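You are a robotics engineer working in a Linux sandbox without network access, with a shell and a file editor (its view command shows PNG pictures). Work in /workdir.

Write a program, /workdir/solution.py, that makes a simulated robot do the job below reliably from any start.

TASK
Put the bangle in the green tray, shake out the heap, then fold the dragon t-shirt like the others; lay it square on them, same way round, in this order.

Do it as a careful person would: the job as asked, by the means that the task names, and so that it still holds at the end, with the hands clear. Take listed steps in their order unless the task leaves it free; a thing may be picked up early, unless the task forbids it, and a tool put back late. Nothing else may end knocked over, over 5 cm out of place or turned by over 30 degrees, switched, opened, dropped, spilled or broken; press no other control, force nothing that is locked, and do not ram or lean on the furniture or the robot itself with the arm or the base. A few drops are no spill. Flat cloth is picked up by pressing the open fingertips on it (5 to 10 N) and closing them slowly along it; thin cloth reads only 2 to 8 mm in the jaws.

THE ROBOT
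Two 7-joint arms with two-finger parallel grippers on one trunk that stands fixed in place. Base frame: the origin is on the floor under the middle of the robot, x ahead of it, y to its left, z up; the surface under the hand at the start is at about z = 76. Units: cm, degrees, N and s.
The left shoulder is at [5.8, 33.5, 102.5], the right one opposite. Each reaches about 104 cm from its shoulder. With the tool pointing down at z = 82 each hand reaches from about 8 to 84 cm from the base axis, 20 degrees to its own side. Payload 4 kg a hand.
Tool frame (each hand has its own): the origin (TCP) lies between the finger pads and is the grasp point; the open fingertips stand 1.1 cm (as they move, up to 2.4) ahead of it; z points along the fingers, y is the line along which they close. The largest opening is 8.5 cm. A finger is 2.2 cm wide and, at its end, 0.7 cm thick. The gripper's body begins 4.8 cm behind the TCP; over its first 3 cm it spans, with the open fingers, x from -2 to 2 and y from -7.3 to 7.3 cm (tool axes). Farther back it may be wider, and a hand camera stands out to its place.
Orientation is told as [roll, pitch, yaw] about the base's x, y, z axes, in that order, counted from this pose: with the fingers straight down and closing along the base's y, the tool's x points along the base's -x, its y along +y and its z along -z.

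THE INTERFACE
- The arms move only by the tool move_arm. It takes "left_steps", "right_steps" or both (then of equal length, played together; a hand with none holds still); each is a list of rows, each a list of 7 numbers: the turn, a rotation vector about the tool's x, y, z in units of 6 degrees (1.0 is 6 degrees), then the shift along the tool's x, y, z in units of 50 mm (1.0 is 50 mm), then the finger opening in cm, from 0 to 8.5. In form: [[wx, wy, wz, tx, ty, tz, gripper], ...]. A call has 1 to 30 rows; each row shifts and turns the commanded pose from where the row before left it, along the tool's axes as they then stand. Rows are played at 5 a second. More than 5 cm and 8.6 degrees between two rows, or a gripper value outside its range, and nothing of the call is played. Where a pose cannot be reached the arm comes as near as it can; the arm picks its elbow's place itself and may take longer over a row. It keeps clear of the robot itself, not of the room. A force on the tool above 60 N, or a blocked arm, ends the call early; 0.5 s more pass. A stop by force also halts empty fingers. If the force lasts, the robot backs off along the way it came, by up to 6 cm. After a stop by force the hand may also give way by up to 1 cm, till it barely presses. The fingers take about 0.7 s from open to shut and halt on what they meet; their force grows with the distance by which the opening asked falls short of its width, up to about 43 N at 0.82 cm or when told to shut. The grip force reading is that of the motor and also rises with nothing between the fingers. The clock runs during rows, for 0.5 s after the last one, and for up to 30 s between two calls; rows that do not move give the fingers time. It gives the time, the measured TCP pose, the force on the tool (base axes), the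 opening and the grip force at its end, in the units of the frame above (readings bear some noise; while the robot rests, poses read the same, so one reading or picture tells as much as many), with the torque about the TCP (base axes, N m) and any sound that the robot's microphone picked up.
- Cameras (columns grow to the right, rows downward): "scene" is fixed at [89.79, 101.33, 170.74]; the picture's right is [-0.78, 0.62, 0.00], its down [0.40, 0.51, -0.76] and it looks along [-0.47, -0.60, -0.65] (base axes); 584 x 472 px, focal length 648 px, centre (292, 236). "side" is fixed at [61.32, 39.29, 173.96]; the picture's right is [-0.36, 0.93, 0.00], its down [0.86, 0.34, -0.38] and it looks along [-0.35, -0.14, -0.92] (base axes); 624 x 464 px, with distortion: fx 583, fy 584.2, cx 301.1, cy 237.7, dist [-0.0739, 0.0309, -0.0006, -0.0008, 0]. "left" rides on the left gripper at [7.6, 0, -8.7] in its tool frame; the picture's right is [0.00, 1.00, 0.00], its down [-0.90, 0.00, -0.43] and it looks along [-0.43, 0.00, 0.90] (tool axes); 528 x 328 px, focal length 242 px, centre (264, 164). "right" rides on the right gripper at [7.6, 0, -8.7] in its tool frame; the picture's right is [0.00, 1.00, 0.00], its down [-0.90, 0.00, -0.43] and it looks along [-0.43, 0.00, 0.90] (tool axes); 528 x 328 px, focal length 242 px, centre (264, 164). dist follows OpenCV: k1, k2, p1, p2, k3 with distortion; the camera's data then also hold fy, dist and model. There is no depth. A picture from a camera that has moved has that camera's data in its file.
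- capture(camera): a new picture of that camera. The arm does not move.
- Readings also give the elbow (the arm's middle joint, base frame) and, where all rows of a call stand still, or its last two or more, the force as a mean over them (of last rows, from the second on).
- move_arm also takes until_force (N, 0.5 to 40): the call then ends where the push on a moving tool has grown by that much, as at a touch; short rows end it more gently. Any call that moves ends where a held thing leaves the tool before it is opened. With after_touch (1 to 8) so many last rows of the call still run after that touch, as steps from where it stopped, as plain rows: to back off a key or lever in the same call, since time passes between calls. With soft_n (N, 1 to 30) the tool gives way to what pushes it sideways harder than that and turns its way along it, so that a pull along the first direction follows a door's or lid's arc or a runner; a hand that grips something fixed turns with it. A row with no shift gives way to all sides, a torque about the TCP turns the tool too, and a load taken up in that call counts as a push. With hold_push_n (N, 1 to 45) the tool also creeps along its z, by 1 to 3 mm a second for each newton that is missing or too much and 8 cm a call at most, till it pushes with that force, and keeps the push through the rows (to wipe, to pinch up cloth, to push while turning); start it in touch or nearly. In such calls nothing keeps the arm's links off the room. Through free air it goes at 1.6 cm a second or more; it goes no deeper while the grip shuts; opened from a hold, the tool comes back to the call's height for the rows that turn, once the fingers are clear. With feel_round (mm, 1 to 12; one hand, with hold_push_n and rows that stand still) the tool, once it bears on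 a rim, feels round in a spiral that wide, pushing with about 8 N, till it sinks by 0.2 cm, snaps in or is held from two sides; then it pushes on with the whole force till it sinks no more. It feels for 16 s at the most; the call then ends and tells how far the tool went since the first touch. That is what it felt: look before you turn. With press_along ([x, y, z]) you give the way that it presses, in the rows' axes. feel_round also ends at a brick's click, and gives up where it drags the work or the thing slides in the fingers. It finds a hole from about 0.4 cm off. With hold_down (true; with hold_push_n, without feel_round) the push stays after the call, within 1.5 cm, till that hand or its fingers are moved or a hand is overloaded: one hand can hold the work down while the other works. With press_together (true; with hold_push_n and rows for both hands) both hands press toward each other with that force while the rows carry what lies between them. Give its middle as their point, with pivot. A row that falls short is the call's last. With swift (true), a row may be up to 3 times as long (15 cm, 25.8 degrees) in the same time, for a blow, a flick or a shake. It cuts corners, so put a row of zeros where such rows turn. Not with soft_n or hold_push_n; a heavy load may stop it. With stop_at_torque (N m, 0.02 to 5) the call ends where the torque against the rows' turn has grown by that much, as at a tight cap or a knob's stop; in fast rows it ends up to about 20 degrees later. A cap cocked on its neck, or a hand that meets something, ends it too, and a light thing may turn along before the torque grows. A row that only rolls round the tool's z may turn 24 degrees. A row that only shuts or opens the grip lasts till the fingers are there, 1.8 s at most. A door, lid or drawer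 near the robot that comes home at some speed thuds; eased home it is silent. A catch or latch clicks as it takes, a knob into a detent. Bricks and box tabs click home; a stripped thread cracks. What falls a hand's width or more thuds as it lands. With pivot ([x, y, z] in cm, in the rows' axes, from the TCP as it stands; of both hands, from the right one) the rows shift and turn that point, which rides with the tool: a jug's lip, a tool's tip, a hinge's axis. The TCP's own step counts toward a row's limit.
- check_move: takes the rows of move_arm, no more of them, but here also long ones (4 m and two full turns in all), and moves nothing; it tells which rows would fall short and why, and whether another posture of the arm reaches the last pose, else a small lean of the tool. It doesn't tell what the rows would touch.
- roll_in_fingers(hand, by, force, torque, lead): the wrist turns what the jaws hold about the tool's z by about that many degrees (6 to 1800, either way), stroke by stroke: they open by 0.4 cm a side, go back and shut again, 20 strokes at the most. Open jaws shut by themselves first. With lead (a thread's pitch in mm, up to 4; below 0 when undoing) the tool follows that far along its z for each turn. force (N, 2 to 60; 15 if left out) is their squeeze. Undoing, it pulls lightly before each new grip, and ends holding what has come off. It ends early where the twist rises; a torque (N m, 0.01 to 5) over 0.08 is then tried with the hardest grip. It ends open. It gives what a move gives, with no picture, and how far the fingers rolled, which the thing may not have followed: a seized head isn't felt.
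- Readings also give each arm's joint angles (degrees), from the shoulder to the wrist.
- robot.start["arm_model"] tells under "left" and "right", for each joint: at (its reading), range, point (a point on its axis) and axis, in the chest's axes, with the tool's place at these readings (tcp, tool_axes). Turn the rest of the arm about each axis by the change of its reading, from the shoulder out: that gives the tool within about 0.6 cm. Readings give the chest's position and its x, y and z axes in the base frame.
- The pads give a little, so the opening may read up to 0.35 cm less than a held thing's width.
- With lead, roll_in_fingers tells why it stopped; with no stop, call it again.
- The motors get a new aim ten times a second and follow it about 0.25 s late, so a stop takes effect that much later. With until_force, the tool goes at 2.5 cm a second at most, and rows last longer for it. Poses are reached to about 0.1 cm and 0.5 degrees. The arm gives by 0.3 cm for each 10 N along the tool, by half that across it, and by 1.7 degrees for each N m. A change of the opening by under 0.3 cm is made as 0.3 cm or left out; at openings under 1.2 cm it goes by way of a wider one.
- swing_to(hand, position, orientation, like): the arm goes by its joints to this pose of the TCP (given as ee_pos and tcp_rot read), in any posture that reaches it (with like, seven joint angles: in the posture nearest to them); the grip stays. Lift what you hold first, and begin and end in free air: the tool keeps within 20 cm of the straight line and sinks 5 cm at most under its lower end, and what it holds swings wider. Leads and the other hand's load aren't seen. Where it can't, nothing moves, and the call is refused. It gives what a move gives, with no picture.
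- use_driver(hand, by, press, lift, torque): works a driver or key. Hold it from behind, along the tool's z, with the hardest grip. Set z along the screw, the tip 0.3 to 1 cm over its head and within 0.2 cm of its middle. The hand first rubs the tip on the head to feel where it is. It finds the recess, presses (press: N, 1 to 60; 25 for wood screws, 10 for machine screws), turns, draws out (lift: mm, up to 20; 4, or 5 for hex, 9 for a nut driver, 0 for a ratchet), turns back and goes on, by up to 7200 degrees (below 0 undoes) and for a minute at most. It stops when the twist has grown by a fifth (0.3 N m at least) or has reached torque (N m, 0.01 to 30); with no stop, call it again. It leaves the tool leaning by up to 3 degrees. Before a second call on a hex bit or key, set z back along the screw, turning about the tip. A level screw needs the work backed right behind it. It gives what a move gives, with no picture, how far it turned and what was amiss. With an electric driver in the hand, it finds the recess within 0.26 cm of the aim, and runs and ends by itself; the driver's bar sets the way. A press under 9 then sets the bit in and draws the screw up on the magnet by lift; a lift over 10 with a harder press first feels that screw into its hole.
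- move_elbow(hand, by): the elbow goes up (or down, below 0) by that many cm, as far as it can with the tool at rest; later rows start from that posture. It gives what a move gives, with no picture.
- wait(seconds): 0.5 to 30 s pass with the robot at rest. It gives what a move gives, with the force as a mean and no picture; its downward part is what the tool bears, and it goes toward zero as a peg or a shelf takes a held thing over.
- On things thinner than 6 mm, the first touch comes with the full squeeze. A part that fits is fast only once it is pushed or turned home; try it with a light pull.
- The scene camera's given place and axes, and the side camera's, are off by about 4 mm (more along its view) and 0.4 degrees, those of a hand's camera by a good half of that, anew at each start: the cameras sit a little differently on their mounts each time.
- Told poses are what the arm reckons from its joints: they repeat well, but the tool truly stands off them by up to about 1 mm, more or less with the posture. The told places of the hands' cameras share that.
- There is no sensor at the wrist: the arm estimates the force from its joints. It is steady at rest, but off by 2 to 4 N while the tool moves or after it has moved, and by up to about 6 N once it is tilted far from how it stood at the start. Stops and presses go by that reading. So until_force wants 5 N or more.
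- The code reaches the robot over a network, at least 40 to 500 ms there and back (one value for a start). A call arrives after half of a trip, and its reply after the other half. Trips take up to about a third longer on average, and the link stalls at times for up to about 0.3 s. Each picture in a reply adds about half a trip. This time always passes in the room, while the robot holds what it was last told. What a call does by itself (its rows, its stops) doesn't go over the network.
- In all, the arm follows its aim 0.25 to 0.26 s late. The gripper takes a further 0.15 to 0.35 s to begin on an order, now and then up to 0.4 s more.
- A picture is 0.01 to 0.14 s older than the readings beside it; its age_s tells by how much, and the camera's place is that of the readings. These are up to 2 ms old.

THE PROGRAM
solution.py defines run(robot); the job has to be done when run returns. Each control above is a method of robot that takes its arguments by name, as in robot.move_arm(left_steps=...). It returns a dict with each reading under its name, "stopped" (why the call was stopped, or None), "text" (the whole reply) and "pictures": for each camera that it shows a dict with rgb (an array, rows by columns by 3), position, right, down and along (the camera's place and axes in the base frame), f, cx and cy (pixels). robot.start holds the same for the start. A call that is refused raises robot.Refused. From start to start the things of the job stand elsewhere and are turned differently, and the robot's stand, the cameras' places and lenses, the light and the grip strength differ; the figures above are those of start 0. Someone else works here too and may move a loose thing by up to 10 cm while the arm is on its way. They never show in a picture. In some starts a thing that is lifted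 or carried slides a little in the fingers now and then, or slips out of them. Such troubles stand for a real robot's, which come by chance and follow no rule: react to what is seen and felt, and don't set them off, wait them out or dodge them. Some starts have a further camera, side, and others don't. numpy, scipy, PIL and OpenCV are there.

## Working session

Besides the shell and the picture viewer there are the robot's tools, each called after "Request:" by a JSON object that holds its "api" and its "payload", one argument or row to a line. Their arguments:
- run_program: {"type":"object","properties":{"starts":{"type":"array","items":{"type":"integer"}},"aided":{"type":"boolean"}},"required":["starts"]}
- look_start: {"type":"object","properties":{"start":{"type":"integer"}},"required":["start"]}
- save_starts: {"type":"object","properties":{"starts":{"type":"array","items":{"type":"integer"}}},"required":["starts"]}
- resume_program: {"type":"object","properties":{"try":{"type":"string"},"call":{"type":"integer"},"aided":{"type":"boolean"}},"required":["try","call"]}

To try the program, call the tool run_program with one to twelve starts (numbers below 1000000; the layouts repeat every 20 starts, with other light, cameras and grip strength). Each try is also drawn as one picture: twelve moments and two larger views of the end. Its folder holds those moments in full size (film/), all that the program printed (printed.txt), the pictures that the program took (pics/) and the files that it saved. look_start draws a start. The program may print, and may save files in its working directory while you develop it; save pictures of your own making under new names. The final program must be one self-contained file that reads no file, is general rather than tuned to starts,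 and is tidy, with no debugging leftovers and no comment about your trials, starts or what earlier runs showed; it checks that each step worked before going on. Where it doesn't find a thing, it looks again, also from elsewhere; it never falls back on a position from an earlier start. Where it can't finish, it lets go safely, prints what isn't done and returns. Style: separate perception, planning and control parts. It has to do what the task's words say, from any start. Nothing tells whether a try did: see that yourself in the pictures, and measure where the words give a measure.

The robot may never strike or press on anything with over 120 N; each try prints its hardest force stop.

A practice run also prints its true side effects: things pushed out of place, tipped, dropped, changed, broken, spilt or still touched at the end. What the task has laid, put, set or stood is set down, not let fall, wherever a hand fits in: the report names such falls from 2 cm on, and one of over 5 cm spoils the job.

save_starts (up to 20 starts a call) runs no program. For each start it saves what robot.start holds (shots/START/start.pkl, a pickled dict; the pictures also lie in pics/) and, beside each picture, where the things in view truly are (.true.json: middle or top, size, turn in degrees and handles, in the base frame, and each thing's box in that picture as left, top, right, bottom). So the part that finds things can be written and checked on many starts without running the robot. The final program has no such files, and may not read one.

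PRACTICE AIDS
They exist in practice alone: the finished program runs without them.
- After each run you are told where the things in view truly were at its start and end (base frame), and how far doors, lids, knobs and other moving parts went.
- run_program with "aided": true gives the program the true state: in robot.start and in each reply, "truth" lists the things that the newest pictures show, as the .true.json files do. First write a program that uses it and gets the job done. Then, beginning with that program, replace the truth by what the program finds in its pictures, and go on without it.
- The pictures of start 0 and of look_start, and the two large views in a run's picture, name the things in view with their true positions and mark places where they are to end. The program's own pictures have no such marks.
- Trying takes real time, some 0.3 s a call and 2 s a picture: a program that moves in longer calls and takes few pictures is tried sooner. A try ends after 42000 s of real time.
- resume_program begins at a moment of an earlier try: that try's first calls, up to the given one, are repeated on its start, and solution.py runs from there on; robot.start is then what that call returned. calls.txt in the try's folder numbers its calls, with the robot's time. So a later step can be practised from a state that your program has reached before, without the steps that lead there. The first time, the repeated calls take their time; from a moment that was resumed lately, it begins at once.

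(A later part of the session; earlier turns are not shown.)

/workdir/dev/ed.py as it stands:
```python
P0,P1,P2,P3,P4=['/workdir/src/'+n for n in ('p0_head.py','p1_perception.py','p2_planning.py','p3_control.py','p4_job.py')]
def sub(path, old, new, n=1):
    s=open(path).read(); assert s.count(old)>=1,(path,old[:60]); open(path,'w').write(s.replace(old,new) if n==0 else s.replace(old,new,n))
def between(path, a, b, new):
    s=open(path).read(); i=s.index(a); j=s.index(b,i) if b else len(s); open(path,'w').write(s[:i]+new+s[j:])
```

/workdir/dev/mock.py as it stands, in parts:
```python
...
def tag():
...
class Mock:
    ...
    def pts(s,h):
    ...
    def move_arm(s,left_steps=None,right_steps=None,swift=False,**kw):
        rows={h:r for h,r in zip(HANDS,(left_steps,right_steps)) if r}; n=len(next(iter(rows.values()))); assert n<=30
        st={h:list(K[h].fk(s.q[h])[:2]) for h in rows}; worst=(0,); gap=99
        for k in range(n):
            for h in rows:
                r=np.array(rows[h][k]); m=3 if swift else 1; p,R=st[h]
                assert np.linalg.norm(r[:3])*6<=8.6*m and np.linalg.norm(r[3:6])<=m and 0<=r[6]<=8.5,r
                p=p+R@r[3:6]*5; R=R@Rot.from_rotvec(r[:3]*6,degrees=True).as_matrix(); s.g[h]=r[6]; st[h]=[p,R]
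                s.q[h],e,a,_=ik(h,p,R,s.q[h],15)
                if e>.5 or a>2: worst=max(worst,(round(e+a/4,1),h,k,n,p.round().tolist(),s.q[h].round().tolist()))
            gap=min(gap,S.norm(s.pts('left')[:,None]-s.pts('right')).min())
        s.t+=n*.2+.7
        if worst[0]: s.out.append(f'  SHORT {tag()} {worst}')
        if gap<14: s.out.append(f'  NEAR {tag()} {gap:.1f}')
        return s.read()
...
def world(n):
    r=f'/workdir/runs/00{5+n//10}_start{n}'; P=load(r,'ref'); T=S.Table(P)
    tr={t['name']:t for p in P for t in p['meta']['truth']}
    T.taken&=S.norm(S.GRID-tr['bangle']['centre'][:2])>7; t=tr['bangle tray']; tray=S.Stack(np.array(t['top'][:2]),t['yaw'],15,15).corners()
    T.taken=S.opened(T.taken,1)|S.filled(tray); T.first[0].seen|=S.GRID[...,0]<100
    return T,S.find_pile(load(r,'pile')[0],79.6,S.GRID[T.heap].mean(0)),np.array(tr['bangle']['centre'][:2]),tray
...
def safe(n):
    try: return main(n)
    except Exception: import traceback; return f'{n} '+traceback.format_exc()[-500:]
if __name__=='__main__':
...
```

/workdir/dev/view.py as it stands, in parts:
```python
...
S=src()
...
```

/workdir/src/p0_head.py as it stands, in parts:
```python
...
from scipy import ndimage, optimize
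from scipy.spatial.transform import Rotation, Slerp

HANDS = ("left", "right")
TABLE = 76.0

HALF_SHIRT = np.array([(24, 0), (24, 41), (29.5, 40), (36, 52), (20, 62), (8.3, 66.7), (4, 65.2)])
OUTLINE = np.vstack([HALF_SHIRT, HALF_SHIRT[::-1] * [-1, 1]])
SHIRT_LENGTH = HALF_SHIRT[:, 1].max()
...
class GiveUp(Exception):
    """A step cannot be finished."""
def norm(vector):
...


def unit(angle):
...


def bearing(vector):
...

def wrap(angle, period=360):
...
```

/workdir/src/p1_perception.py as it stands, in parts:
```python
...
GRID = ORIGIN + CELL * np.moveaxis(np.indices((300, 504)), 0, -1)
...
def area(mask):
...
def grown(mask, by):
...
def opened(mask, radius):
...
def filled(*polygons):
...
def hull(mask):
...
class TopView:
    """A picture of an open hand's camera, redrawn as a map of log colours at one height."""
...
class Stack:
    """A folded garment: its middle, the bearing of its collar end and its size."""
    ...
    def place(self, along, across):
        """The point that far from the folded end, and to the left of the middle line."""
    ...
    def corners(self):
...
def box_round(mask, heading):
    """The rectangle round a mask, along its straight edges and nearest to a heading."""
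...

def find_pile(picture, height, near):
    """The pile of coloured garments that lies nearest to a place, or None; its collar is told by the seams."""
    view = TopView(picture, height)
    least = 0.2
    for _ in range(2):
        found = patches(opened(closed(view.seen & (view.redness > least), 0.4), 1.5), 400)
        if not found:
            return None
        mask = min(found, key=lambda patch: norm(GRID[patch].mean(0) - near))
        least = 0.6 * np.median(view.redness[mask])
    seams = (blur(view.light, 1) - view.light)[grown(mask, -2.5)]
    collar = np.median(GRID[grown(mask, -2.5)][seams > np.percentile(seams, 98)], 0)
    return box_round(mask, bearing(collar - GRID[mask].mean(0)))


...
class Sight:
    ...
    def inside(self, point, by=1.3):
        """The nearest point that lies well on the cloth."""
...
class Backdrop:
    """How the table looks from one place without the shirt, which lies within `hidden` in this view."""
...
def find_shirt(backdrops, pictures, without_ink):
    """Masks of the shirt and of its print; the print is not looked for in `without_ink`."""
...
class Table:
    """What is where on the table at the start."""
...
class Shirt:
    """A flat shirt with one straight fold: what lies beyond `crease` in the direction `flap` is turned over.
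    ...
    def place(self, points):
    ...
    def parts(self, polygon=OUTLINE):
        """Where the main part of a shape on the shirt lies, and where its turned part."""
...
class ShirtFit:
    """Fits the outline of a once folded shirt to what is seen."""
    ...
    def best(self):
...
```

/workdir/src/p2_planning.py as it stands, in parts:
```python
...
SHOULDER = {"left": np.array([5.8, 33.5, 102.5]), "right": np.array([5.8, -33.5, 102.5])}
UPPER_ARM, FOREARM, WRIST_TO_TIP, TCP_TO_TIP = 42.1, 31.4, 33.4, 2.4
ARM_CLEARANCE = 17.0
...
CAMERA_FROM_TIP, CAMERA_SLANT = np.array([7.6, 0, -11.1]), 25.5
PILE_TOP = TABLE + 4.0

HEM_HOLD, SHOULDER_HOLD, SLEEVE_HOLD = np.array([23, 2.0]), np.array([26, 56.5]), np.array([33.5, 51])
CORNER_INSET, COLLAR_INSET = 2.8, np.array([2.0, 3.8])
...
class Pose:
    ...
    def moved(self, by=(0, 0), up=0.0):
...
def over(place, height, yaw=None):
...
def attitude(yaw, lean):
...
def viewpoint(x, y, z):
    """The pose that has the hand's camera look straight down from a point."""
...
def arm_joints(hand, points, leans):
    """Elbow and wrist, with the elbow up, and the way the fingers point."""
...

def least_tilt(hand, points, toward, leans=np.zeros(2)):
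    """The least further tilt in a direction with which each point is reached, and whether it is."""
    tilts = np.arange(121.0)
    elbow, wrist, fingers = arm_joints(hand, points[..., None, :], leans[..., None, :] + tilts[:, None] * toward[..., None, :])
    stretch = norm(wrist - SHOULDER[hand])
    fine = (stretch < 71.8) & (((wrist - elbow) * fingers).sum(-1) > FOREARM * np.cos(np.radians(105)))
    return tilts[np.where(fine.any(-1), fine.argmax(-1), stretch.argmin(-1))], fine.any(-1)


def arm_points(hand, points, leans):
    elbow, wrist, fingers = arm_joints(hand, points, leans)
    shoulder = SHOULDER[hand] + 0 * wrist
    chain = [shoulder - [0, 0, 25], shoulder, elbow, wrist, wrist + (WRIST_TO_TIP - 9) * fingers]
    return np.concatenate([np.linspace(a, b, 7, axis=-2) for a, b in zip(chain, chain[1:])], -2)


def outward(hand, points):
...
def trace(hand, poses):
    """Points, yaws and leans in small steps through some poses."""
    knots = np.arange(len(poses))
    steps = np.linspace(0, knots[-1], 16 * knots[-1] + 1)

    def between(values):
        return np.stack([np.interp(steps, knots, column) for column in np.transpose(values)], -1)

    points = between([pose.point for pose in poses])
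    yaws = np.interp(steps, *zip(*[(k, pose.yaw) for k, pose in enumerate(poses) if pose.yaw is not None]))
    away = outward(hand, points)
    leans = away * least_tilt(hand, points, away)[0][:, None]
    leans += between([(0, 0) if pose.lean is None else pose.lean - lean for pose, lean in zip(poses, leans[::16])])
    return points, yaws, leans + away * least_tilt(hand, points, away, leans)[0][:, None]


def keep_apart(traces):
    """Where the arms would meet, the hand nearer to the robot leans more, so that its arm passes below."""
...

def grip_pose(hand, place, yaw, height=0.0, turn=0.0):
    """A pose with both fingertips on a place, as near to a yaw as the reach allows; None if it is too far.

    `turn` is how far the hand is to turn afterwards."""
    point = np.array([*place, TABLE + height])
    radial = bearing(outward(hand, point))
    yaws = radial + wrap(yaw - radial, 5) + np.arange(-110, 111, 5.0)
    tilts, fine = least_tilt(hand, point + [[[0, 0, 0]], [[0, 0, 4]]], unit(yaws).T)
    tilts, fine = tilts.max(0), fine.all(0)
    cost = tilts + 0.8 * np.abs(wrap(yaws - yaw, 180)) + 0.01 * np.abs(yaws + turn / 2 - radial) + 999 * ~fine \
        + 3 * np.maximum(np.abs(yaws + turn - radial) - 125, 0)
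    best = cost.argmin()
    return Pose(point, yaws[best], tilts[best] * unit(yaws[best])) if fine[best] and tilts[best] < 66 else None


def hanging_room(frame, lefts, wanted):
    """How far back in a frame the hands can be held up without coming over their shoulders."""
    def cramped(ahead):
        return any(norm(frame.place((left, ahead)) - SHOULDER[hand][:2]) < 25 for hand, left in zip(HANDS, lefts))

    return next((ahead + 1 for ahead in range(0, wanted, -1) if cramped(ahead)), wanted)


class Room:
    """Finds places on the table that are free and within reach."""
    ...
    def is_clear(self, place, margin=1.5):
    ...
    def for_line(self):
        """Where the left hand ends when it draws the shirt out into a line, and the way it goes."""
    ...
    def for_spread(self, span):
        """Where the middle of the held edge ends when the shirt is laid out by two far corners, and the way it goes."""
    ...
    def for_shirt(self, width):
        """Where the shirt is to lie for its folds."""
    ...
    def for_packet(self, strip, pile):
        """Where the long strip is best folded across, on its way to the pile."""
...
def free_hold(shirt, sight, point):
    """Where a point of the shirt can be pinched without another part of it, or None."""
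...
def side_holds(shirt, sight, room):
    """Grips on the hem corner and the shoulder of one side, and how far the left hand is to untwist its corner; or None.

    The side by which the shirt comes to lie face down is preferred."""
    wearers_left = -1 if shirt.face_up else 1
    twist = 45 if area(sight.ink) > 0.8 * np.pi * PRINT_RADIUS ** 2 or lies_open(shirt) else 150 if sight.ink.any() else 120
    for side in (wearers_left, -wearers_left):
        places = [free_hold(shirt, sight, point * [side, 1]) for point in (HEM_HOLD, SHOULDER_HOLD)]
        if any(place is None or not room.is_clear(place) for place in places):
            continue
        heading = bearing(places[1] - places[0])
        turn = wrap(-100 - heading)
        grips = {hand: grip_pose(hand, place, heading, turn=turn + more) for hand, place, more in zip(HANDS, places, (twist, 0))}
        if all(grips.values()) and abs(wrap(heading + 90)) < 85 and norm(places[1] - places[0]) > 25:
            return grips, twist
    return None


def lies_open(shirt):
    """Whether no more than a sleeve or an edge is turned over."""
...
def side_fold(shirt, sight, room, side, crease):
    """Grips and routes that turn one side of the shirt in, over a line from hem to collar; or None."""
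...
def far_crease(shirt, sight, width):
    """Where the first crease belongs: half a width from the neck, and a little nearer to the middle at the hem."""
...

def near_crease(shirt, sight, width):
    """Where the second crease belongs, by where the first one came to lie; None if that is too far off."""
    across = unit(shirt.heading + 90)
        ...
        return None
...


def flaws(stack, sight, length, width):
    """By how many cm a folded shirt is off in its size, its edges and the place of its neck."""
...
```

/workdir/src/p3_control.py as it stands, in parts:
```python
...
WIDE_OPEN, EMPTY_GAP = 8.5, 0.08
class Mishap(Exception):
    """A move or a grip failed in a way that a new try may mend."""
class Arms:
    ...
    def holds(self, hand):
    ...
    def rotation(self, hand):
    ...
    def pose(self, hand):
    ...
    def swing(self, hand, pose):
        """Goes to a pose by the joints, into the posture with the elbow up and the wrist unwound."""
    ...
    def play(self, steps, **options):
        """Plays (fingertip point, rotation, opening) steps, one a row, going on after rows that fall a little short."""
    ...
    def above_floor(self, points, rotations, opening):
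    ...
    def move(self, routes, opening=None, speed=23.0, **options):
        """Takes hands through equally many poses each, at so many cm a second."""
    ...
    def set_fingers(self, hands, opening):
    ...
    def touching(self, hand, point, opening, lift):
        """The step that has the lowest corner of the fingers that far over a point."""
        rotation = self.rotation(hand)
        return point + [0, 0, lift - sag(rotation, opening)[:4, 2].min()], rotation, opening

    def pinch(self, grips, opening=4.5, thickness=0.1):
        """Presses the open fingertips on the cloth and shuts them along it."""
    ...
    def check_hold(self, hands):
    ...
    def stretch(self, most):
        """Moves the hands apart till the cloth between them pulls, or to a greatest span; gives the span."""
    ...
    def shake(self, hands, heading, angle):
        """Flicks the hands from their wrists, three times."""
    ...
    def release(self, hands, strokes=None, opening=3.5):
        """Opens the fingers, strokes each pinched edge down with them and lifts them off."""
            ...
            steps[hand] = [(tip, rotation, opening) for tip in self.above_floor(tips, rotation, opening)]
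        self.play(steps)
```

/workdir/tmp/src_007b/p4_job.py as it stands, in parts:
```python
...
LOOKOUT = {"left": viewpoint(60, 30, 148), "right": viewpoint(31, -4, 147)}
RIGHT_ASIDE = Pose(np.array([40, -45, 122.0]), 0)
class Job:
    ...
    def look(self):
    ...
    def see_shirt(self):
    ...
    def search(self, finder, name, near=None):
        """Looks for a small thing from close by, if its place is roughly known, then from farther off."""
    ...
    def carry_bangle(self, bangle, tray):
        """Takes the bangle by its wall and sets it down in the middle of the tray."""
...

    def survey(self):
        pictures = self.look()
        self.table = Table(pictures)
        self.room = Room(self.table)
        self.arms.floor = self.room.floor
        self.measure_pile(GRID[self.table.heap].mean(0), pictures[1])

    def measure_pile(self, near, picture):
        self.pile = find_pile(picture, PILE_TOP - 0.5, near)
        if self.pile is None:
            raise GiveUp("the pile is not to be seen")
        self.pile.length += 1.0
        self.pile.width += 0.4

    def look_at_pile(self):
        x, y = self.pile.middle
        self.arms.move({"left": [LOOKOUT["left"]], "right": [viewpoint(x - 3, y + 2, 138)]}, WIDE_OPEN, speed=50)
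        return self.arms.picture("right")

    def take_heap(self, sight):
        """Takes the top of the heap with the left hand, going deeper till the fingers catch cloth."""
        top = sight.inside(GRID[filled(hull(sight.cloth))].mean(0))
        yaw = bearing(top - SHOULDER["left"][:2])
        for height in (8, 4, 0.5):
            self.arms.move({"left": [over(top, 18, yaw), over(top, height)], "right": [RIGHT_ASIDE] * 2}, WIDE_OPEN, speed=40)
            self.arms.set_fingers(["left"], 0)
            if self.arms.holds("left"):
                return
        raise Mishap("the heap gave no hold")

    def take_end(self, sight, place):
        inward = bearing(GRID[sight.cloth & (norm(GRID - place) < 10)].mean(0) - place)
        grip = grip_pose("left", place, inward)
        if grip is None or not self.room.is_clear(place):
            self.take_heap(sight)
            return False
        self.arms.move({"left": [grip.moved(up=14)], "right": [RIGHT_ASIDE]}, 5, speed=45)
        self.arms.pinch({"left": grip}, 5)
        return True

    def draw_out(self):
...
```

```bash
cd /workdir; python3 - <<'E'
import sys; sys.path.insert(0,'dev')
from ed import *
between(P4,"    def survey(",None,'''    def survey(self):
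        pictures = self.look()
        self.table = Table(pictures)
        self.room = Room(self.table)
        self.arms.floor = self.room.floor
        self.pile = find_pile(pictures[1], GRID[self.table.heap].mean(0))
        for y in (-30, -50):
            if self.pile is None:
                self.pile = find_pile(self.look_from(viewpoint(self.table.edge + 15, y, 140)), (self.table.edge, y))
        if self.pile is None:
            raise GiveUp("the pile is not to be seen")

    def look_from(self, pose):
        self.arms.move({"left": [LOOKOUT["left"]], "right": [pose]}, WIDE_OPEN, speed=50)
        return self.arms.picture("right")

    def take_heap(self, sight):
        """Takes the top of the heap with the left hand, going deeper till the fingers catch cloth."""
        top = sight.inside(GRID[filled(hull(sight.cloth))].mean(0))
        yaw = bearing(top - SHOULDER["left"][:2])
        for height in (8, 4) if area(sight.cloth) < 1300 else ():
            self.arms.move({"left": [over(top, 18, yaw), over(top, height)], "right": [RIGHT_ASIDE] * 2}, WIDE_OPEN, speed=40)
            self.arms.set_fingers(["left"], 0)
            if self.arms.holds("left"):
                return
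        if not any(self.take_end(sight, sight.end(heading)) for heading in (90, 135, 45, 180, -135, -90, 0)):
            raise GiveUp("the shirt gives no hold")

    def take_end(self, sight, place):
        """Pinches a place at the cloth's rim with the left hand, if that can be done there."""
        grip = grip_pose("left", place, bearing(GRID[sight.cloth & (norm(GRID - place) < 10)].mean(0) - place))
        if grip is None or not self.room.is_clear(place):
            return False
        self.arms.move({"left": [grip.moved(up=14)], "right": [RIGHT_ASIDE]}, 5, speed=45)
        self.arms.pinch({"left": grip}, 5)
        return True

    def draw_out(self):
        """Lifts what the left hand holds, shakes it and lays it in a line; gives the way the hand went."""
        line, start = self.room.for_line(), self.arms.pose("left").point[:2]
        top, end = line.place((0, -78)), line.place((0, 0))
        self.arms.move({"left": [over(start, 20), over(top, 82, -40)]}, speed=35)
        self.arms.shake(["left"], bearing(top - SHOULDER["left"][:2]), -16)
        self.arms.move({"left": [over(line.place((0, -35)), 35), over(end, 1, -40)]}, speed=30)
        self.arms.release(["left"], opening=5)
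        return line.heading

    def hang_up(self, grips, frame, middle, height, span, twist=0):
        """Pinches two places, hangs the shirt between the hands across a frame and shakes it; gives the span."""
        self.arms.pinch(grips)
        between = (grips["left"].point - grips["right"].point)[:2]
        turn, half = wrap(frame.heading + 90 - bearing(between)), min(span, norm(between)) / 2 - 4
        routes = {}
        for hand, side, more in zip(HANDS, (1, -1), (twist, 0)):
            start, end = grips[hand].point[:2], frame.place(np.add(middle, (side * half, 0)))
            routes[hand] = [over(start + 0.15 * (end - start), 14), over(end, height, min(grips[hand].yaw + turn + more, 150))]
        self.arms.move(routes, speed=32)
        span = self.arms.stretch(span) - 1.5
        self.arms.move({hand: [over(frame.place(np.add(middle, (side * span / 2, 0))), height)] for hand, side in zip(HANDS, (1, -1))})
        self.arms.shake(HANDS, frame.heading, 12)
        return span

    def spread(self, sight, heading):
        """Lays the shirt out by the two ends of its line; gives the way the hands went."""
        ends = sight.end(heading), sight.end(heading + 180)
        grips = {hand: grip_pose(hand, end, heading) for hand, end in zip(HANDS, ends)}
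        if not all(grips.values()) or not all(map(self.room.is_clear, ends)) or norm(ends[0] - ends[1]) < 40:
            raise Mishap("the ends cannot be taken")
        frame = self.room.for_spread(77)
        back = hanging_room(frame, (36, -36), -52)
        span = self.hang_up(grips, frame, (0, back), 56, 78)
        self.arms.move({hand: [over(frame.place((side * span / 2, ahead)), height) for ahead, height in ((back + 2, 48), (-10, 7), (0, 1))]
                        for hand, side in zip(HANDS, (1, -1))})
        self.arms.release(HANDS, opening=5)
        return frame.heading

    def lay_by_side(self, grips, twist):
        """Hangs the shirt up by one side and draws it out flat, away from the robot."""
        shirt = self.room.for_shirt(self.pile.width)
        frame = Shirt(shirt.place((0, 58)), shirt.heading + 90)
        back = hanging_room(frame, (55, 0), -40)
        span = self.hang_up(grips, frame, (27, back), 65, 58.5, twist)
        routes = {hand: [] for hand in HANDS}
        for left, right, height in ((-36, -31, 58), (-30, -16, 42), (6, 12, 13), (20, 25, 1)):
            left, right = max(left, back + 2), max(right, back + 2)
            routes["left"].append(over(frame.place((np.sqrt(span ** 2 - (right - left) ** 2), left)), height))
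            routes["right"].append(over(frame.place((0, right)), height))
        self.arms.move(routes)
        self.arms.release(HANDS)
        return frame.heading

    def put_down(self):
        """Lays whatever the hands still hold on the free table and lets go."""
        holding = [hand for hand in HANDS if self.arms.holds(hand)]
        with suppress(Mishap):
            if self.room and any(self.arms.pose(hand).point[2] > TABLE + 9 for hand in holding):
                frame = self.room.for_spread(60)
                places = {hand: frame.place((side * 15, -15)) for hand, side in zip(HANDS, (1, -1))}
                self.arms.move({hand: [over(places[hand], self.arms.pose(hand).point[2] - TABLE), over(places[hand], 3)]
                                if hand in holding else [over(SHOULDER[hand][:2] + [40, 0], 40)] * 2 for hand in HANDS})
        with suppress(Mishap):
            self.arms.release(HANDS)

    def open_out(self):
        """Shakes and lays the shirt till it lies open and face down, ready for its first fold."""
        heading, last = None, "heap"
        for attempt in range(16):
            sight = self.see_shirt()
            shirt = ShirtFit(sight).best() if last != "line" and area(sight.cloth) > 1500 else None
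            known = shirt is not None and shirt.misfit < 0.16
            if known and ready_to_fold(shirt, sight, self.room, self.pile.width, attempt):
                return shirt, sight
            side = known and side_holds(shirt, sight, self.room)
            ends = [free_hold(shirt, sight, HEM_HOLD * [u, 1]) for u in (1, -1)] if known else []
            ends = [place for place in ends if place is not None] + ([] if last == "heap" else [sight.end(heading + 180)])
            try:
                if side:
                    heading, last = self.lay_by_side(*side), "laid"
                elif last == "line":
                    heading, last = self.spread(sight, heading), "laid"
                elif any(self.take_end(sight, place) for place in ends):
                    heading, last = self.draw_out(), "line"
                else:
                    self.take_heap(sight)
                    heading, last = self.draw_out(), "laid"
            except Mishap:
                self.put_down()
                last = "heap"
        raise GiveUp("the shirt would not lie flat")

    def fold_side(self, shirt, sight, side, crease):
        plan = crease is not None and side_fold(shirt, sight, self.room, side, crease)
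        if not plan:
            raise Mishap("a side cannot be folded as it lies")
        grips, routes, inward = plan
        self.arms.pinch(grips)
        self.arms.move(routes, speed=18)
        self.arms.check_hold(HANDS)
        self.arms.release(HANDS, 2 * [4 * inward])
        return self.see_shirt()

    def fold_sides(self, shirt, sight):
        """Turns both sides in; gives the long strip."""
        sight = self.fold_side(shirt, sight, 1, far_crease(shirt, sight, self.pile.width))
        sight = self.fold_side(shirt, sight, -1, near_crease(shirt, sight, self.pile.width))
        strip = box_round(opened(sight.cloth, 2), shirt.heading)
        if abs(flaws(strip, sight, SHIRT_LENGTH, self.pile.width)["width"]) > 6:
            raise Mishap("the strip is not neat")
        return strip, sight

    def corner_grips(self, stack, sight, along, inset, yaws, turns=(0, 0)):
        """Grips on the two corners at one end of a stack, with the left hand nearer to the robot."""
        places = sorted((sight.inside(stack.place(along, side * (stack.width / 2 - inset)), 1.5) for side in (1, -1)), key=lambda p: p[0])
        grips = {hand: grip_pose(hand, place, yaw, turn=turn) for hand, place, yaw, turn in zip(HANDS, places, yaws, turns)}
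        if not all(grips.values()):
            raise Mishap("a corner is out of reach")
        return grips

    def carry(self, grips, stack, way, speed, turns=(0, 0)):
        """Takes two held corners through stations on a stack's middle line: (along, height, share of the wrists' turns)."""
        between = (grips["left"].point - grips["right"].point)[:2]
        turn = wrap(stack.heading + 90 - bearing(between))
        self.arms.move({hand: [grips[hand].moved(up=4)] + [over(stack.place(along, side * norm(between) / 2), height,
                                                                grips[hand].yaw + turn + share * more) for along, height, share in way]
                        for hand, side, more in zip(HANDS, (1, -1), turns)}, speed=speed)
        self.arms.check_hold(HANDS)

    def fold_across(self, strip, sight):
        """Lifts the strip by its shoulders and lays it back over its own lower end.

        The wrists turn the corners outward on the way, so that the collar does not curl over."""
        packet, turns = self.room.for_packet(strip, self.pile), (90, -90)
        grips = self.corner_grips(strip, sight, strip.length - COLLAR_INSET[1], COLLAR_INSET[0],
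                                  (strip.heading + 45, strip.heading + 135), turns)
        self.arms.pinch(grips, thickness=0.3)
        top = packet.length - COLLAR_INSET[1] - 1
        self.carry(grips, packet, [(22, 38, 0), (10, 50, 0), (0, top + 2, 0.2), (0.55 * top, 0.6 * top, 0.7), (top, 1.3, 1)], 20, turns)
        self.arms.release(HANDS, [5 * unit(packet.heading + side * 45) for side in (1, -1)])
        sight = self.see_shirt()
        packet = box_round(opened(sight.cloth, 2), packet.heading)
        flaws(packet, sight, self.pile.length, self.pile.width)
        return packet, sight

    def lay_on_pile(self, packet, sight):
        """Draws the packet onto the pile by its folded end."""
        lookout = viewpoint(*(self.pile.middle + [-3, 2]), 138)
        picture = self.look_from(lookout)
        self.pile = find_pile(picture, self.pile.middle) or self.pile
        backdrop = Backdrop(TopView(picture, PILE_TOP + 0.7), self.table.edge, grown(sight.cloth, 5))
        grips = self.corner_grips(packet, sight, 2.3, CORNER_INSET, (packet.heading, packet.heading + 90))
        self.arms.pinch(grips, thickness=0.6)
        height = PILE_TOP - TABLE
        self.carry(grips, self.pile, [(self.pile.length, height + 7, 0), (12, height + 4, 0), (2.3, height + 1, 0)], 14)
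        self.arms.release(HANDS)
        self.look()
        sight = find_shirt([backdrop], [self.look_from(lookout)], backdrop.view.seen)
        flaws(box_round(opened(sight.cloth, 2), self.pile.heading), sight, self.pile.length, self.pile.width)

    def fold_shirt(self):
        self.survey()
        for _ in range(3):
            try:
                strip, sight = self.fold_sides(*self.open_out())
                self.lay_on_pile(*self.fold_across(strip, sight))
                return
            except Mishap:
                self.put_down()
        raise GiveUp("the folds would not come out neatly")


def run(robot):
    job = Job(robot)
    steps = [("the bangle is not in the tray", job.put_bangle_away), ("the t-shirt is not folded on the pile", job.fold_shirt)]
    for done, (_, step) in enumerate(steps):
        try:
            step()
        except (GiveUp, Mishap, robot.Refused) as reason:
            job.put_down()
            print(f"Not done ({reason}):", "; ".join(text for text, _ in steps[done:]))
            return
''')
sub(P1,'def find_pile(picture, height, near):','def find_pile(picture, near):')
sub(P1,'''    view = TopView(picture, height)
    least = 0.2''','''    view = TopView(picture, PILE_TOP - 0.5)
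    least = 0.2''')
sub(P1,"    return box_round(mask, bearing(collar - GRID[mask].mean(0)))","""    top = box_round(mask, bearing(collar - GRID[mask].mean(0)))
    return Stack(top.middle, top.heading, top.length + PILE_BULGE[0], top.width + PILE_BULGE[1])""")
sub(P2,"PILE_TOP = TABLE + 4.0\n","")
sub(P0,"TABLE = 76.0\n","TABLE = 76.0\nPILE_TOP, PILE_BULGE = TABLE + 4.0, (1.2, 0.4)\n")
sub(P2,"def near_crease(",'''def ready_to_fold(shirt, sight, room, width, attempt):
    """Whether the shirt lies open, face down and within reach; less is asked after many attempts."""
    return shirt.misfit < 0.065 + 0.002 * attempt and not shirt.face_up and lies_open(shirt) and abs(wrap(shirt.heading + 100)) < 35 \\
        and side_fold(shirt, sight, room, 1, far_crease(shirt, sight, width)) is not None


def near_crease(''')
E
cat > dev/mock_steps.py <<'E'
for h in HANDS: A.swing(h,S.LOOKOUT[h])
job.search(lambda p:1,'x'); job.search(lambda p:1,'x',b); S.follow_tray=lambda p,c:c; job.carry_bangle(b,tray); job.search(lambda p:1,'x'); job.look()
job.table,job.room,job.pile=T,S.Room(T),pile; A.floor=job.room.floor; R=job.room
job.take_heap(sight(S.hull(T.heap))); hd=job.draw_out(); job.look()
g=sight(R.for_line().place([(3,1),(15,-45),(3,-76),(-3,-76),(-15,-45),(-3,1)]))
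job.take_end(g,g.end(hd+180)); job.draw_out(); job.look(); job.spread(g,hd); job.look()
f=R.for_spread(77); sh=S.Shirt(np.zeros(2),f.heading-138,-48); sh.crease=np.array([-24,0])@S.unit(sh.flap); sh.hem=f.place((39,0))-sh.place((-24,0))
g=sight(*sh.parts()); hold=S.side_holds(sh,g,R)
if not hold: m.out.append('  no side hold')
else: job.lay_by_side(*hold); job.look()
sh=R.for_shirt(pile.width); sh.crease=26; sh.face_up=True; g=sight(*sh.parts()); job.lay_by_side(*S.side_holds(sh,g,R)); job.look()
sh.face_up=False; assert S.ready_to_fold(sh,g,R,28.2,0)
m.out.append('  head %d tilts %s'%(sh.heading,[int(S.norm(q.lean)) for q in S.side_fold(sh,g,R,1,S.far_crease(sh,g,28))[0].values()]))
half=S.Shirt(sh.hem,sh.heading,0,pile.width/2); st=S.Stack(sh.place((0,33.3)),sh.heading,66.7,pile.width); pk=R.for_packet(st,pile)
seen=[sight(*half.parts()),sight(st.corners()),sight(pk.corners())]
job.see_shirt=lambda:(job.look(),seen.pop(0))[1]
strip,g=job.fold_sides(sh,g); r=job.fold_across(strip,g)
keep=S.find_pile,S.Backdrop,S.find_shirt
S.find_pile=lambda *a:None; S.Backdrop=lambda *a:T.backdrops[0]; S.find_shirt=lambda *a:sight(pile.corners())
try: job.lay_on_pile(*r)
finally: S.find_pile,S.Backdrop,S.find_shirt=keep
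E
sed -i 's/; T.first\[0\].seen|=S.GRID\[...,0\]<100/; T.top=(S.GRID[...,0]<104)\&(S.GRID[...,0]>T.edge)/' dev/mock.py
sed -i "s/return f'{n} t={m.t:.0f}\\\\n'+''.join(o+'\\\\n' for o in m.out)/return f'{n} t={m.t:.0f}'+';'.join(m.out)+'\\\\n'/" dev/mock.py
time python3 dev/mock.py
```

```text
0 main(n)
                ~~~~^^^
  File "/workdir/dev/mock.py", line 52, in main
    m=Mock(n); job=S.Job(m); T,pile,b,tray=world(n); A=job.arms
                                           ~~~~~^^^
  File "/workdir/dev/mock.py", line 48, in world
    return T,S.find_pile(load(r,'pile')[0],79.6,S.GRID[T.heap].mean(0)),np.array(tr['bangle']['centre'][:2]),tray
             ~~~~~~~~~~~^^^^^^^^^^^^^^^^^^^^^^^^^^^^^^^^^^^^^^^^^^^^^^^
TypeError: find_pile() takes 2 positional arguments but 3 were given
1 main(n)
                ~~~~^^^
  File "/workdir/dev/mock.py", line 52, in main
    m=Mock(n); job=S.Job(m); T,pile,b,tray=world(n); A=job.arms
                                           ~~~~~^^^
  File "/workdir/dev/mock.py", line 48, in world
    return T,S.find_pile(load(r,'pile')[0],79.6,S.GRID[T.heap].mean(0)),np.array(tr['bangle']['centre'][:2]),tray
             ~~~~~~~~~~~^^^^^^^^^^^^^^^^^^^^^^^^^^^^^^^^^^^^^^^^^^^^^^^
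TypeError: find_pile() takes 2 positional arguments but 3 were given
2 main(n)
                ~~~~^^^
  File "/workdir/dev/mock.py", line 52, in main
    m=Mock(n); job=S.Job(m); T,pile,b,tray=world(n); A=job.arms
                                           ~~~~~^^^
  File "/workdir/dev/mock.py", line 48, in world
    return T,S.find_pile(load(r,'pile')[0],79.6,S.GRID[T.heap].mean(0)),np.array(tr['bangle']['centre'][:2]),tray
             ~~~~~~~~~~~^^^^^^^^^^^^^^^^^^^^^^^^^^^^^^^^^^^^^^^^^^^^^^^
TypeError: find_pile() takes 2 positional arguments but 3 were given
3 main(n)
                ~~~~^^^
  File "/workdir/dev/mock.py", line 52, in main
    m=Mock(n); job=S.Job(m); T,pile,b,tray=world(n); A=job.arms
                                           ~~~~~^^^
  File "/workdir/dev/mock.py", line 48, in world
    return T,S.find_pile(load(r,'pile')[0],79.6,S.GRID[T.heap].mean(0)),np.array(tr['bangle']['centre'][:2]),tray
             ~~~~~~~~~~~^^^^^^^^^^^^^^^^^^^^^^^^^^^^^^^^^^^^^^^^^^^^^^^
TypeError: find_pile() takes 2 positional arguments but 3 were given
4 main(n)
                ~~~~^^^
  File "/workdir/dev/mock.py", line 52, in main
    m=Mock(n); job=S.Job(m); T,pile,b,tray=world(n); A=job.arms
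                                           ~~~~~^^^
  File "/workdir/dev/mock.py", line 48, in world
    return T,S.find_pile(load(r,'pile')[0],79.6,S.GRID[T.heap].mean(0)),np.array(tr['bangle']['centre'][:2]),tray
             ~~~~~~~~~~~^^^^^^^^^^^^^^^^^^^^^^^^^^^^^^^^^^^^^^^^^^^^^^^
TypeError: find_pile() takes 2 positional arguments but 3 were given
5 main(n)
                ~~~~^^^
  File "/workdir/dev/mock.py", line 52, in main
    m=Mock(n); job=S.Job(m); T,pile,b,tray=world(n); A=job.arms
                                           ~~~~~^^^
  File "/workdir/dev/mock.py", line 48, in world
    return T,S.find_pile(load(r,'pile')[0],79.6,S.GRID[T.heap].mean(0)),np.array(tr['bangle']['centre'][:2]),tray
             ~~~~~~~~~~~^^^^^^^^^^^^^^^^^^^^^^^^^^^^^^^^^^^^^^^^^^^^^^^
TypeError: find_pile() takes 2 positional arguments but 3 were given
6 main(n)
                ~~~~^^^
  File "/workdir/dev/mock.py", line 52, in main
    m=Mock(n); job=S.Job(m); T,pile,b,tray=world(n); A=job.arms
                                           ~~~~~^^^
  File "/workdir/dev/mock.py", line 48, in world
    return T,S.find_pile(load(r,'pile')[0],79.6,S.GRID[T.heap].mean(0)),np.array(tr['bangle']['centre'][:2]),tray
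             ~~~~~~~~~~~^^^^^^^^^^^^^^^^^^^^^^^^^^^^^^^^^^^^^^^^^^^^^^^
TypeError: find_pile() takes 2 positional arguments but 3 were given
7 main(n)
                ~~~~^^^
  File "/workdir/dev/mock.py", line 52, in main
    m=Mock(n); job=S.Job(m); T,pile,b,tray=world(n); A=job.arms
                                           ~~~~~^^^
  File "/workdir/dev/mock.py", line 48, in world
    return T,S.find_pile(load(r,'pile')[0],79.6,S.GRID[T.heap].mean(0)),np.array(tr['bangle']['centre'][:2]),tray
             ~~~~~~~~~~~^^^^^^^^^^^^^^^^^^^^^^^^^^^^^^^^^^^^^^^^^^^^^^^
TypeError: find_pile() takes 2 positional arguments but 3 were given
8 main(n)
                ~~~~^^^
  File "/workdir/dev/mock.py", line 52, in main
    m=Mock(n); job=S.Job(m); T,pile,b,tray=world(n); A=job.arms
                                           ~~~~~^^^
  File "/workdir/dev/mock.py", line 48, in world
    return T,S.find_pile(load(r,'pile')[0],79.6,S.GRID[T.heap].mean(0)),np.array(tr['bangle']['centre'][:2]),tray
             ~~~~~~~~~~~^^^^^^^^^^^^^^^^^^^^^^^^^^^^^^^^^^^^^^^^^^^^^^^
TypeError: find_pile() takes 2 positional arguments but 3 were given
9 main(n)
                ~~~~^^^
  File "/workdir/dev/mock.py", line 52, in main
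    m=Mock(n); job=S.Job(m); T,pile,b,tray=world(n); A=job.arms
                                           ~~~~~^^^
  File "/workdir/dev/mock.py", line 48, in world
    return T,S.find_pile(load(r,'pile')[0],79.6,S.GRID[T.heap].mean(0)),np.array(tr['bangle']['centre'][:2]),tray
             ~~~~~~~~~~~^^^^^^^^^^^^^^^^^^^^^^^^^^^^^^^^^^^^^^^^^^^^^^^
TypeError: find_pile() takes 2 positional arguments but 3 were given
10 main(n)
                ~~~~^^^
  File "/workdir/dev/mock.py", line 52, in main
    m=Mock(n); job=S.Job(m); T,pile,b,tray=world(n); A=job.arms
                                           ~~~~~^^^
  File "/workdir/dev/mock.py", line 48, in world
    return T,S.find_pile(load(r,'pile')[0],79.6,S.GRID[T.heap].mean(0)),np.array(tr['bangle']['centre'][:2]),tray
             ~~~~~~~~~~~^^^^^^^^^^^^^^^^^^^^^^^^^^^^^^^^^^^^^^^^^^^^^^^
TypeError: find_pile() takes 2 positional arguments but 3 were given
11 main(n)
                ~~~~^^^
  File "/workdir/dev/mock.py", line 52, in main
    m=Mock(n); job=S.Job(m); T,pile,b,tray=world(n); A=job.arms
                                           ~~~~~^^^
  File "/workdir/dev/mock.py", line 48, in world
    return T,S.find_pile(load(r,'pile')[0],79.6,S.GRID[T.heap].mean(0)),np.array(tr['bangle']['centre'][:2]),tray
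             ~~~~~~~~~~~^^^^^^^^^^^^^^^^^^^^^^^^^^^^^^^^^^^^^^^^^^^^^^^
TypeError: find_pile() takes 2 positional arguments but 3 were given
12 main(n)
                ~~~~^^^
  File "/workdir/dev/mock.py", line 52, in main
    m=Mock(n); job=S.Job(m); T,pile,b,tray=world(n); A=job.arms
                                           ~~~~~^^^
  File "/workdir/dev/mock.py", line 48, in world
    return T,S.find_pile(load(r,'pile')[0],79.6,S.GRID[T.heap].mean(0)),np.array(tr['bangle']['centre'][:2]),tray
             ~~~~~~~~~~~^^^^^^^^^^^^^^^^^^^^^^^^^^^^^^^^^^^^^^^^^^^^^^^
TypeError: find_pile() takes 2 positional arguments but 3 were given
13 main(n)
                ~~~~^^^
  File "/workdir/dev/mock.py", line 52, in main
    m=Mock(n); job=S.Job(m); T,pile,b,tray=world(n); A=job.arms
                                           ~~~~~^^^
  File "/workdir/dev/mock.py", line 48, in world
    return T,S.find_pile(load(r,'pile')[0],79.6,S.GRID[T.heap].mean(0)),np.array(tr['bangle']['centre'][:2]),tray
             ~~~~~~~~~~~^^^^^^^^^^^^^^^^^^^^^^^^^^^^^^^^^^^^^^^^^^^^^^^
TypeError: find_pile() takes 2 positional arguments but 3 were given
14 main(n)
                ~~~~^^^
  File "/workdir/dev/mock.py", line 52, in main
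    m=Mock(n); job=S.Job(m); T,pile,b,tray=world(n); A=job.arms
                                           ~~~~~^^^
  File "/workdir/dev/mock.py", line 48, in world
    return T,S.find_pile(load(r,'pile')[0],79.6,S.GRID[T.heap].mean(0)),np.array(tr['bangle']['centre'][:2]),tray
             ~~~~~~~~~~~^^^^^^^^^^^^^^^^^^^^^^^^^^^^^^^^^^^^^^^^^^^^^^^
TypeError: find_pile() takes 2 positional arguments but 3 were given
15 main(n)
                ~~~~^^^
  File "/workdir/dev/mock.py", line 52, in main
    m=Mock(n); job=S.Job(m); T,pile,b,tray=world(n); A=job.arms
                                           ~~~~~^^^
  File "/workdir/dev/mock.py", line 48, in world
    return T,S.find_pile(load(r,'pile')[0],79.6,S.GRID[T.heap].mean(0)),np.array(tr['bangle']['centre'][:2]),tray
             ~~~~~~~~~~~^^^^^^^^^^^^^^^^^^^^^^^^^^^^^^^^^^^^^^^^^^^^^^^
TypeError: find_pile() takes 2 positional arguments but 3 were given
16 main(n)
                ~~~~^^^
  File "/workdir/dev/mock.py", line 52, in main
    m=Mock(n); job=S.Job(m); T,pile,b,tray=world(n); A=job.arms
                                           ~~~~~^^^
  File "/workdir/dev/mock.py", line 48, in world
    return T,S.find_pile(load(r,'pile')[0],79.6,S.GRID[T.heap].mean(0)),np.array(tr['bangle']['centre'][:2]),tray
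             ~~~~~~~~~~~^^^^^^^^^^^^^^^^^^^^^^^^^^^^^^^^^^^^^^^^^^^^^^^
TypeError: find_pile() takes 2 positional arguments but 3 were given
17 main(n)
                ~~~~^^^
  File "/workdir/dev/mock.py", line 52, in main
    m=Mock(n); job=S.Job(m); T,pile,b,tray=world(n); A=job.arms
                                           ~~~~~^^^
  File "/workdir/dev/mock.py", line 48, in world
    return T,S.find_pile(load(r,'pile')[0],79.6,S.GRID[T.heap].mean(0)),np.array(tr['bangle']['centre'][:2]),tray
             ~~~~~~~~~~~^^^^^^^^^^^^^^^^^^^^^^^^^^^^^^^^^^^^^^^^^^^^^^^
TypeError: find_pile() takes 2 positional arguments but 3 were given
18 main(n)
                ~~~~^^^
  File "/workdir/dev/mock.py", line 52, in main
    m=Mock(n); job=S.Job(m); T,pile,b,tray=world(n); A=job.arms
                                           ~~~~~^^^
  File "/workdir/dev/mock.py", line 48, in world
    return T,S.find_pile(load(r,'pile')[0],79.6,S.GRID[T.heap].mean(0)),np.array(tr['bangle']['centre'][:2]),tray
             ~~~~~~~~~~~^^^^^^^^^^^^^^^^^^^^^^^^^^^^^^^^^^^^^^^^^^^^^^^
TypeError: find_pile() takes 2 positional arguments but 3 were given
19 main(n)
                ~~~~^^^
  File "/workdir/dev/mock.py", line 52, in main
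    m=Mock(n); job=S.Job(m); T,pile,b,tray=world(n); A=job.arms
                                           ~~~~~^^^
  File "/workdir/dev/mock.py", line 48, in world
    return T,S.find_pile(load(r,'pile')[0],79.6,S.GRID[T.heap].mean(0)),np.array(tr['bangle']['centre'][:2]),tray
             ~~~~~~~~~~~^^^^^^^^^^^^^^^^^^^^^^^^^^^^^^^^^^^^^^^^^^^^^^^
TypeError: find_pile() takes 2 positional arguments but 3 were given

real	0m3.258s
user	0m4.165s
sys	0m0.503s
```

```bash
cd /workdir; sed -i "s/\[0\],79.6,/[0],/; s/traceback.format_exc()\[-500:\]/' '.join(traceback.format_exc()[-170:].split())+'\\\\n'/" dev/mock.py; python3 dev/mock.py 0 12 | cut -c1-700
```

```text
0 t=214  head -103 tilts [44, 35];  SHORT fold_across.release (np.float64(2.2), 'right', 6, 7, [65.0, 21.0, 86.0], [43.0, 78.0, 40.0, 2.0, -40.0, 86.0, -93.0]);  NEAR lay_on_pile.pinch 13.7
12 t=216  head -89 tilts [36, 43];  SHORT fold_across.release (np.float64(1.9), 'right', 6, 7, [72.0, 27.0, 85.0], [43.0, 81.0, 37.0, 2.0, -38.0, 66.0, -88.0])
```

```bash
cd /workdir; python3 - <<'E'
import sys; sys.path.insert(0,'dev')
from ed import *
between(P3,"            rotation = self.rotation(hand)\n            tips =","        self.play(steps)\n",'''            pose = self.pose(hand)
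            tips = pose.point + [[*(share * stroke), up] for share, up in shares]
            rotations = attitude(np.full(len(tips), pose.yaw), within_reach(hand, tips, pose.lean))
            steps[hand] = [(tip, rotation, opening) for tip, rotation in zip(self.above_floor(tips, rotations, opening), rotations)]
''')
sub(P2,"def arm_points(",'''def within_reach(hand, points, leans):
    """The leans, with as much more outward tilt as the points need."""
    away = outward(hand, points)
    return leans + away * least_tilt(hand, points, away, leans)[0][..., None]


def arm_points(''')
sub(P2,'''    away = outward(hand, points)
    leans = away * least_tilt(hand, points, away)[0][:, None]
''','''    leans = within_reach(hand, points, np.zeros(2))
''')
sub(P2,"leans + away * least_tilt(hand, points, away, leans)[0][:, None]\n\n\ndef keep","within_reach(hand, points, leans)\n\n\ndef keep")
E
sed -i 's/(round(e+a\/4,1),h,k,n,p.round().tolist(),s.q\[h\].round().tolist())/(float(round(e+a\/4,1)),h[0],k,n,p.round().astype(int).tolist(),s.q[h].round().astype(int).tolist())/' dev/mock.py; python3 dev/mock.py | sed 's/, /,/g; s/  / /g' | cut -c1-330
```

```text
0 t=214 head -103 tilts [44,35]
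1 t=215 head -107 tilts [47,26]; SHORT lay_on_pile.carry (1.2,'l',23,24,[28,-62,86],[77,111,10,2,-9,-46,12])
2 t=216 head -83 tilts [23,41]
3 t=216 head -81 tilts [22,41]; NEAR lay_on_pile.release 13.6
4 t=215 head -99 tilts [45,42]
5 t=214 head -103 tilts [47,31]
6 t=215 head -103 tilts [44,33]; NEAR lay_on_pile.pinch 11.5
7 t=216 head -87 tilts [30,45]
8 t=216 head -91 tilts [40,45]
9 t=214 head -105 tilts [45,31]; NEAR lay_on_pile.pinch 13.2
10 t=215 head -101 tilts [44,36]; NEAR lay_on_pile.pinch 13.2
11 t=215 head -105 tilts [45,31]
12 t=216 head -89 tilts [36,43]
13 t=216 head -87 tilts [30,45]
14 t=218 head -89 tilts [34,44]
15 t=215 head -83 tilts [21,42]
16 t=215 head -103 tilts [44,33]
17 t=217 head -85 tilts [28,42]
18 t=217 head -83 tilts [28,41]; SHORT lay_on_pile.carry (1.2,'l',19,20,[43,-64,82],[70,100,18,2,-2,-1,3]); NEAR lay_on_pile.look 12.9
19 t=214 head -99 tilts [44,44]
```

```bash
cd /workdir; python3 - <<'E'
import sys; sys.path.insert(0,'dev')
from ed import *
between(P2,"def least_tilt(","def within_reach",'''def least_tilt(hand, points, toward, leans=np.zeros(2), avoid=None):
    """The least further tilt in a direction with which each point is reached, and whether it is.

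    `avoid` are points of the other arm."""
    tilts = np.arange(121.0)
    points, leans = points[..., None, :], leans[..., None, :] + tilts[:, None] * toward[..., None, :]
    elbow, wrist, fingers = arm_joints(hand, points, leans)
    stretch = norm(wrist - SHOULDER[hand])
    fine = (stretch < 71.8) & (((wrist - elbow) * fingers).sum(-1) > FOREARM * np.cos(np.radians(105)))
    if avoid is not None:
        fine &= KDTree(avoid).query(arm_points(hand, points, leans))[0].min(-1) > ARM_CLEARANCE
    return tilts[np.where(fine.any(-1), fine.argmax(-1), stretch.argmin(-1))], fine.any(-1)


''')
sub(P0,"from scipy.spatial.transform","from scipy.spatial import KDTree\nfrom scipy.spatial.transform")
sub(P2,"def grip_pose(hand, place, yaw, height=0.0, turn=0.0):","def grip_pose(hand, place, yaw, turn=0.0, height=0.0, avoid=None):")
sub(P2,"[[[0, 0, 0]], [[0, 0, 4]]], unit(yaws).T)","[[[0, 0, 0]], [[0, 0, 7]]], unit(yaws).T, avoid=avoid)")
sub(P2,"def hanging_room(",'''def grip_pair(places, yaws, turns=(0, 0), height=0.0):
    """Grips for both hands, the nearer one leaning so that its arm passes below the other; or None."""
    grips, avoid = {}, None
    for hand, place, yaw, turn in sorted(zip(HANDS, places, yaws, turns), key=lambda hold: -hold[1][0]):
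        grips[hand] = grip_pose(hand, place, yaw, turn, height, avoid)
        if grips[hand] is None:
            return None
        avoid = arm_points(hand, grips[hand].point, grips[hand].lean)
    return grips


def hanging_room(''')
sub(P2,'''        grips = {hand: grip_pose(hand, place, heading, turn=turn + more) for hand, place, more in zip(HANDS, places, (twist, 0))}
        if all(grips.values()) and''','''        grips = grip_pair(places, (heading, heading), (turn + twist, turn))
        if grips and''')
sub(P4,'''        grips = {hand: grip_pose(hand, end, heading) for hand, end in zip(HANDS, ends)}
        if not all(grips.values()) or''','''        grips = grip_pair(ends, (heading, heading))
        if not grips or''')
sub(P4,'''        grips = {hand: grip_pose(hand, place, yaw, turn=turn) for hand, place, yaw, turn in zip(HANDS, places, yaws, turns)}
        if not all(grips.values()):''','''        grips = grip_pair(places, yaws, turns)
        if not grips:''')
E
cat > tmp/pre.py <<'E'
_p=A.pinch
def pinch(grips,*a,**k):
    _p(grips,*a,**k); t=tag()
    if os.environ.get('V'): m.out.append('\n   '+t[:12]+' '+' '.join('%s%s y%d l%s>%s'%(h[0],grips[h].point[:2].astype(int).tolist(),grips[h].yaw,grips[h].lean.astype(int).tolist(),A.pose(h).lean.astype(int).tolist()) for h in sorted(grips)))
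    if max(S.norm(g.lean-A.pose(h).lean) for h,g in grips.items())>3: m.out.append(' LEAN '+t)
A.pinch=pinch
E
cat tmp/pre.py dev/mock_steps.py > tmp/x.py; mv tmp/x.py dev/mock_steps.py; V=1 python3 dev/mock.py 6 12| sed 's/, /,/g; s/  / /g' | cut -c1-330;  python3 dev/mock.py | sed 's/, /,/g; s/  / /g; s/head[^]]*\]//' | grep '[A-Z]\|no ' | cut -c1-330
```

```text
6 t=215
  take_end l[52,-10] y-112 l[0,0]>[0,0];
  spread.hang_ l[65,63] y80 l[0,0]>[0,0] r[52,-10] y80 l[0,0]>[0,0];
  lay_by_side. l[74,58] y-6 l[5,0]>[5,0] r[39,18] y48 l[0,0]>[0,0];
  lay_by_side. l[52,52] y73 l[0,0]>[0,0] r[37,0] y73 l[0,0]>[0,0]; head -103 tilts [44,34];
  fold_sides.f l[96,42] y33 l[36,24]>[36,23] r[86,-12] y58 l[17,28]>[17,28];
  fold_sides.f l[52,52] y75 l[0,0]>[0,0] r[37,0] y75 l[0,0]>[0,0];
  fold_across l[48,-9] y-58 l[5,-8]>[5,-8] r[72,-15] y31 l[0,0]>[0,0]; NEAR lay_on_pile.pinch 12.0;
  lay_on_pile l[33,-15] y-95 l[-1,-10]>[-1,-10] r[56,-17] y-5 l[0,0]>[0,0]
12 t=216
  take_end l[46,3] y33 l[0,0]>[0,0];
  spread.hang_ l[89,64] y50 l[25,29]>[24,29] r[46,3] y55 l[0,0]>[0,0];
  lay_by_side. l[87,71] y-16 l[52,-15]>[52,-15] r[42,41] y38 l[19,15]>[19,15];
  lay_by_side. l[42,53] y87 l[0,0]>[0,0] r[40,-1] y87 l[0,0]>[0,0]; head -89 tilts [33,47];
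  fold_sides.f l[88,54] y51 l[20,25]>[20,25] r[91,0] y51 l[29,36]>[29,36];
  fold_sides.f l[42,53] y88 l[0,0]>[0,0] r[40,-1] y88 l[0,0]>[0,0];
  fold_across l[53,-7] y-43 l[10,-9]>[10,-9] r[78,-7] y46 l[9,10]>[9,10];
  lay_on_pile l[44,-3] y-92 l[0,-13]>[0,-13] r[67,-4] y-2 l[0,0]>[0,0]

1 t=215 ; SHORT lay_on_pile.carry (1.1,'l',23,24,[28,-62,86],[77,111,8,2,-8,-46,12])
3 t=216 ; NEAR lay_on_pile.release 13.6
6 t=215 ; NEAR lay_on_pile.pinch 12.0
9 t=214 ; NEAR lay_on_pile.pinch 13.9
10 t=215 ; NEAR lay_on_pile.pinch 13.7
11 t=215 ; NEAR lay_on_pile.pinch 13.3
18 t=217 ; SHORT lay_on_pile.carry (1.2,'l',19,20,[43,-64,82],[69,100,6,2,-1,-1,14]); NEAR lay_on_pile.look 12.9
```

```bash
cd /workdir; python3 - <<'E'
import sys; sys.path.insert(0,'dev')
from ed import *
sub('dev/mock.py',"gap=min(gap,S.norm(s.pts('left')[:,None]-s.pts('right')).min())","D=S.norm(s.pts('left')[:,None]-s.pts('right'))\n            if D.min()<gap: gap=D.min(); i,j=np.unravel_index(D.argmin(),D.shape); where=f'row {k}/{n} links {i/9:.1f},{j/9:.1f} at {s.pts(\"left\")[i].astype(int).tolist()} q{[s.q[h].astype(int).tolist()[:4] for h in HANDS]}'")
sub('dev/mock.py',"{gap:.1f}')","{gap:.1f} {where}')")
E
python3 dev/mock.py 3 6 11 18 | sed 's/, /,/g; s/  / /g; s/head[^]]*\]//' | cut -c1-330
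```

```text
3 t=216 ; NEAR lay_on_pile.release 13.6 row 2/3 links 3.4,1.4 at [29,-44,97] q[[73,73,2,34],[124,-86,62,69]]
6 t=215 ; NEAR lay_on_pile.pinch 12.0 row 8/10 links 2.9,2.3 at [34,-8,123] q[[45,33,-15,85],[39,38,39,80]]
11 t=215 ; NEAR lay_on_pile.pinch 13.3 row 8/10 links 2.9,2.3 at [33,-6,123] q[[45,31,-15,89],[37,37,29,79]]
18 t=217 ; SHORT lay_on_pile.carry (1.2,'l',19,20,[43,-64,82],[69,100,6,2,-1,-1,14]); NEAR lay_on_pile.look 12.9 row 0/9 links 3.6,1.7 at [37,-45,95] q[[67,76,-1,32],[142,-84,42,31]]
```

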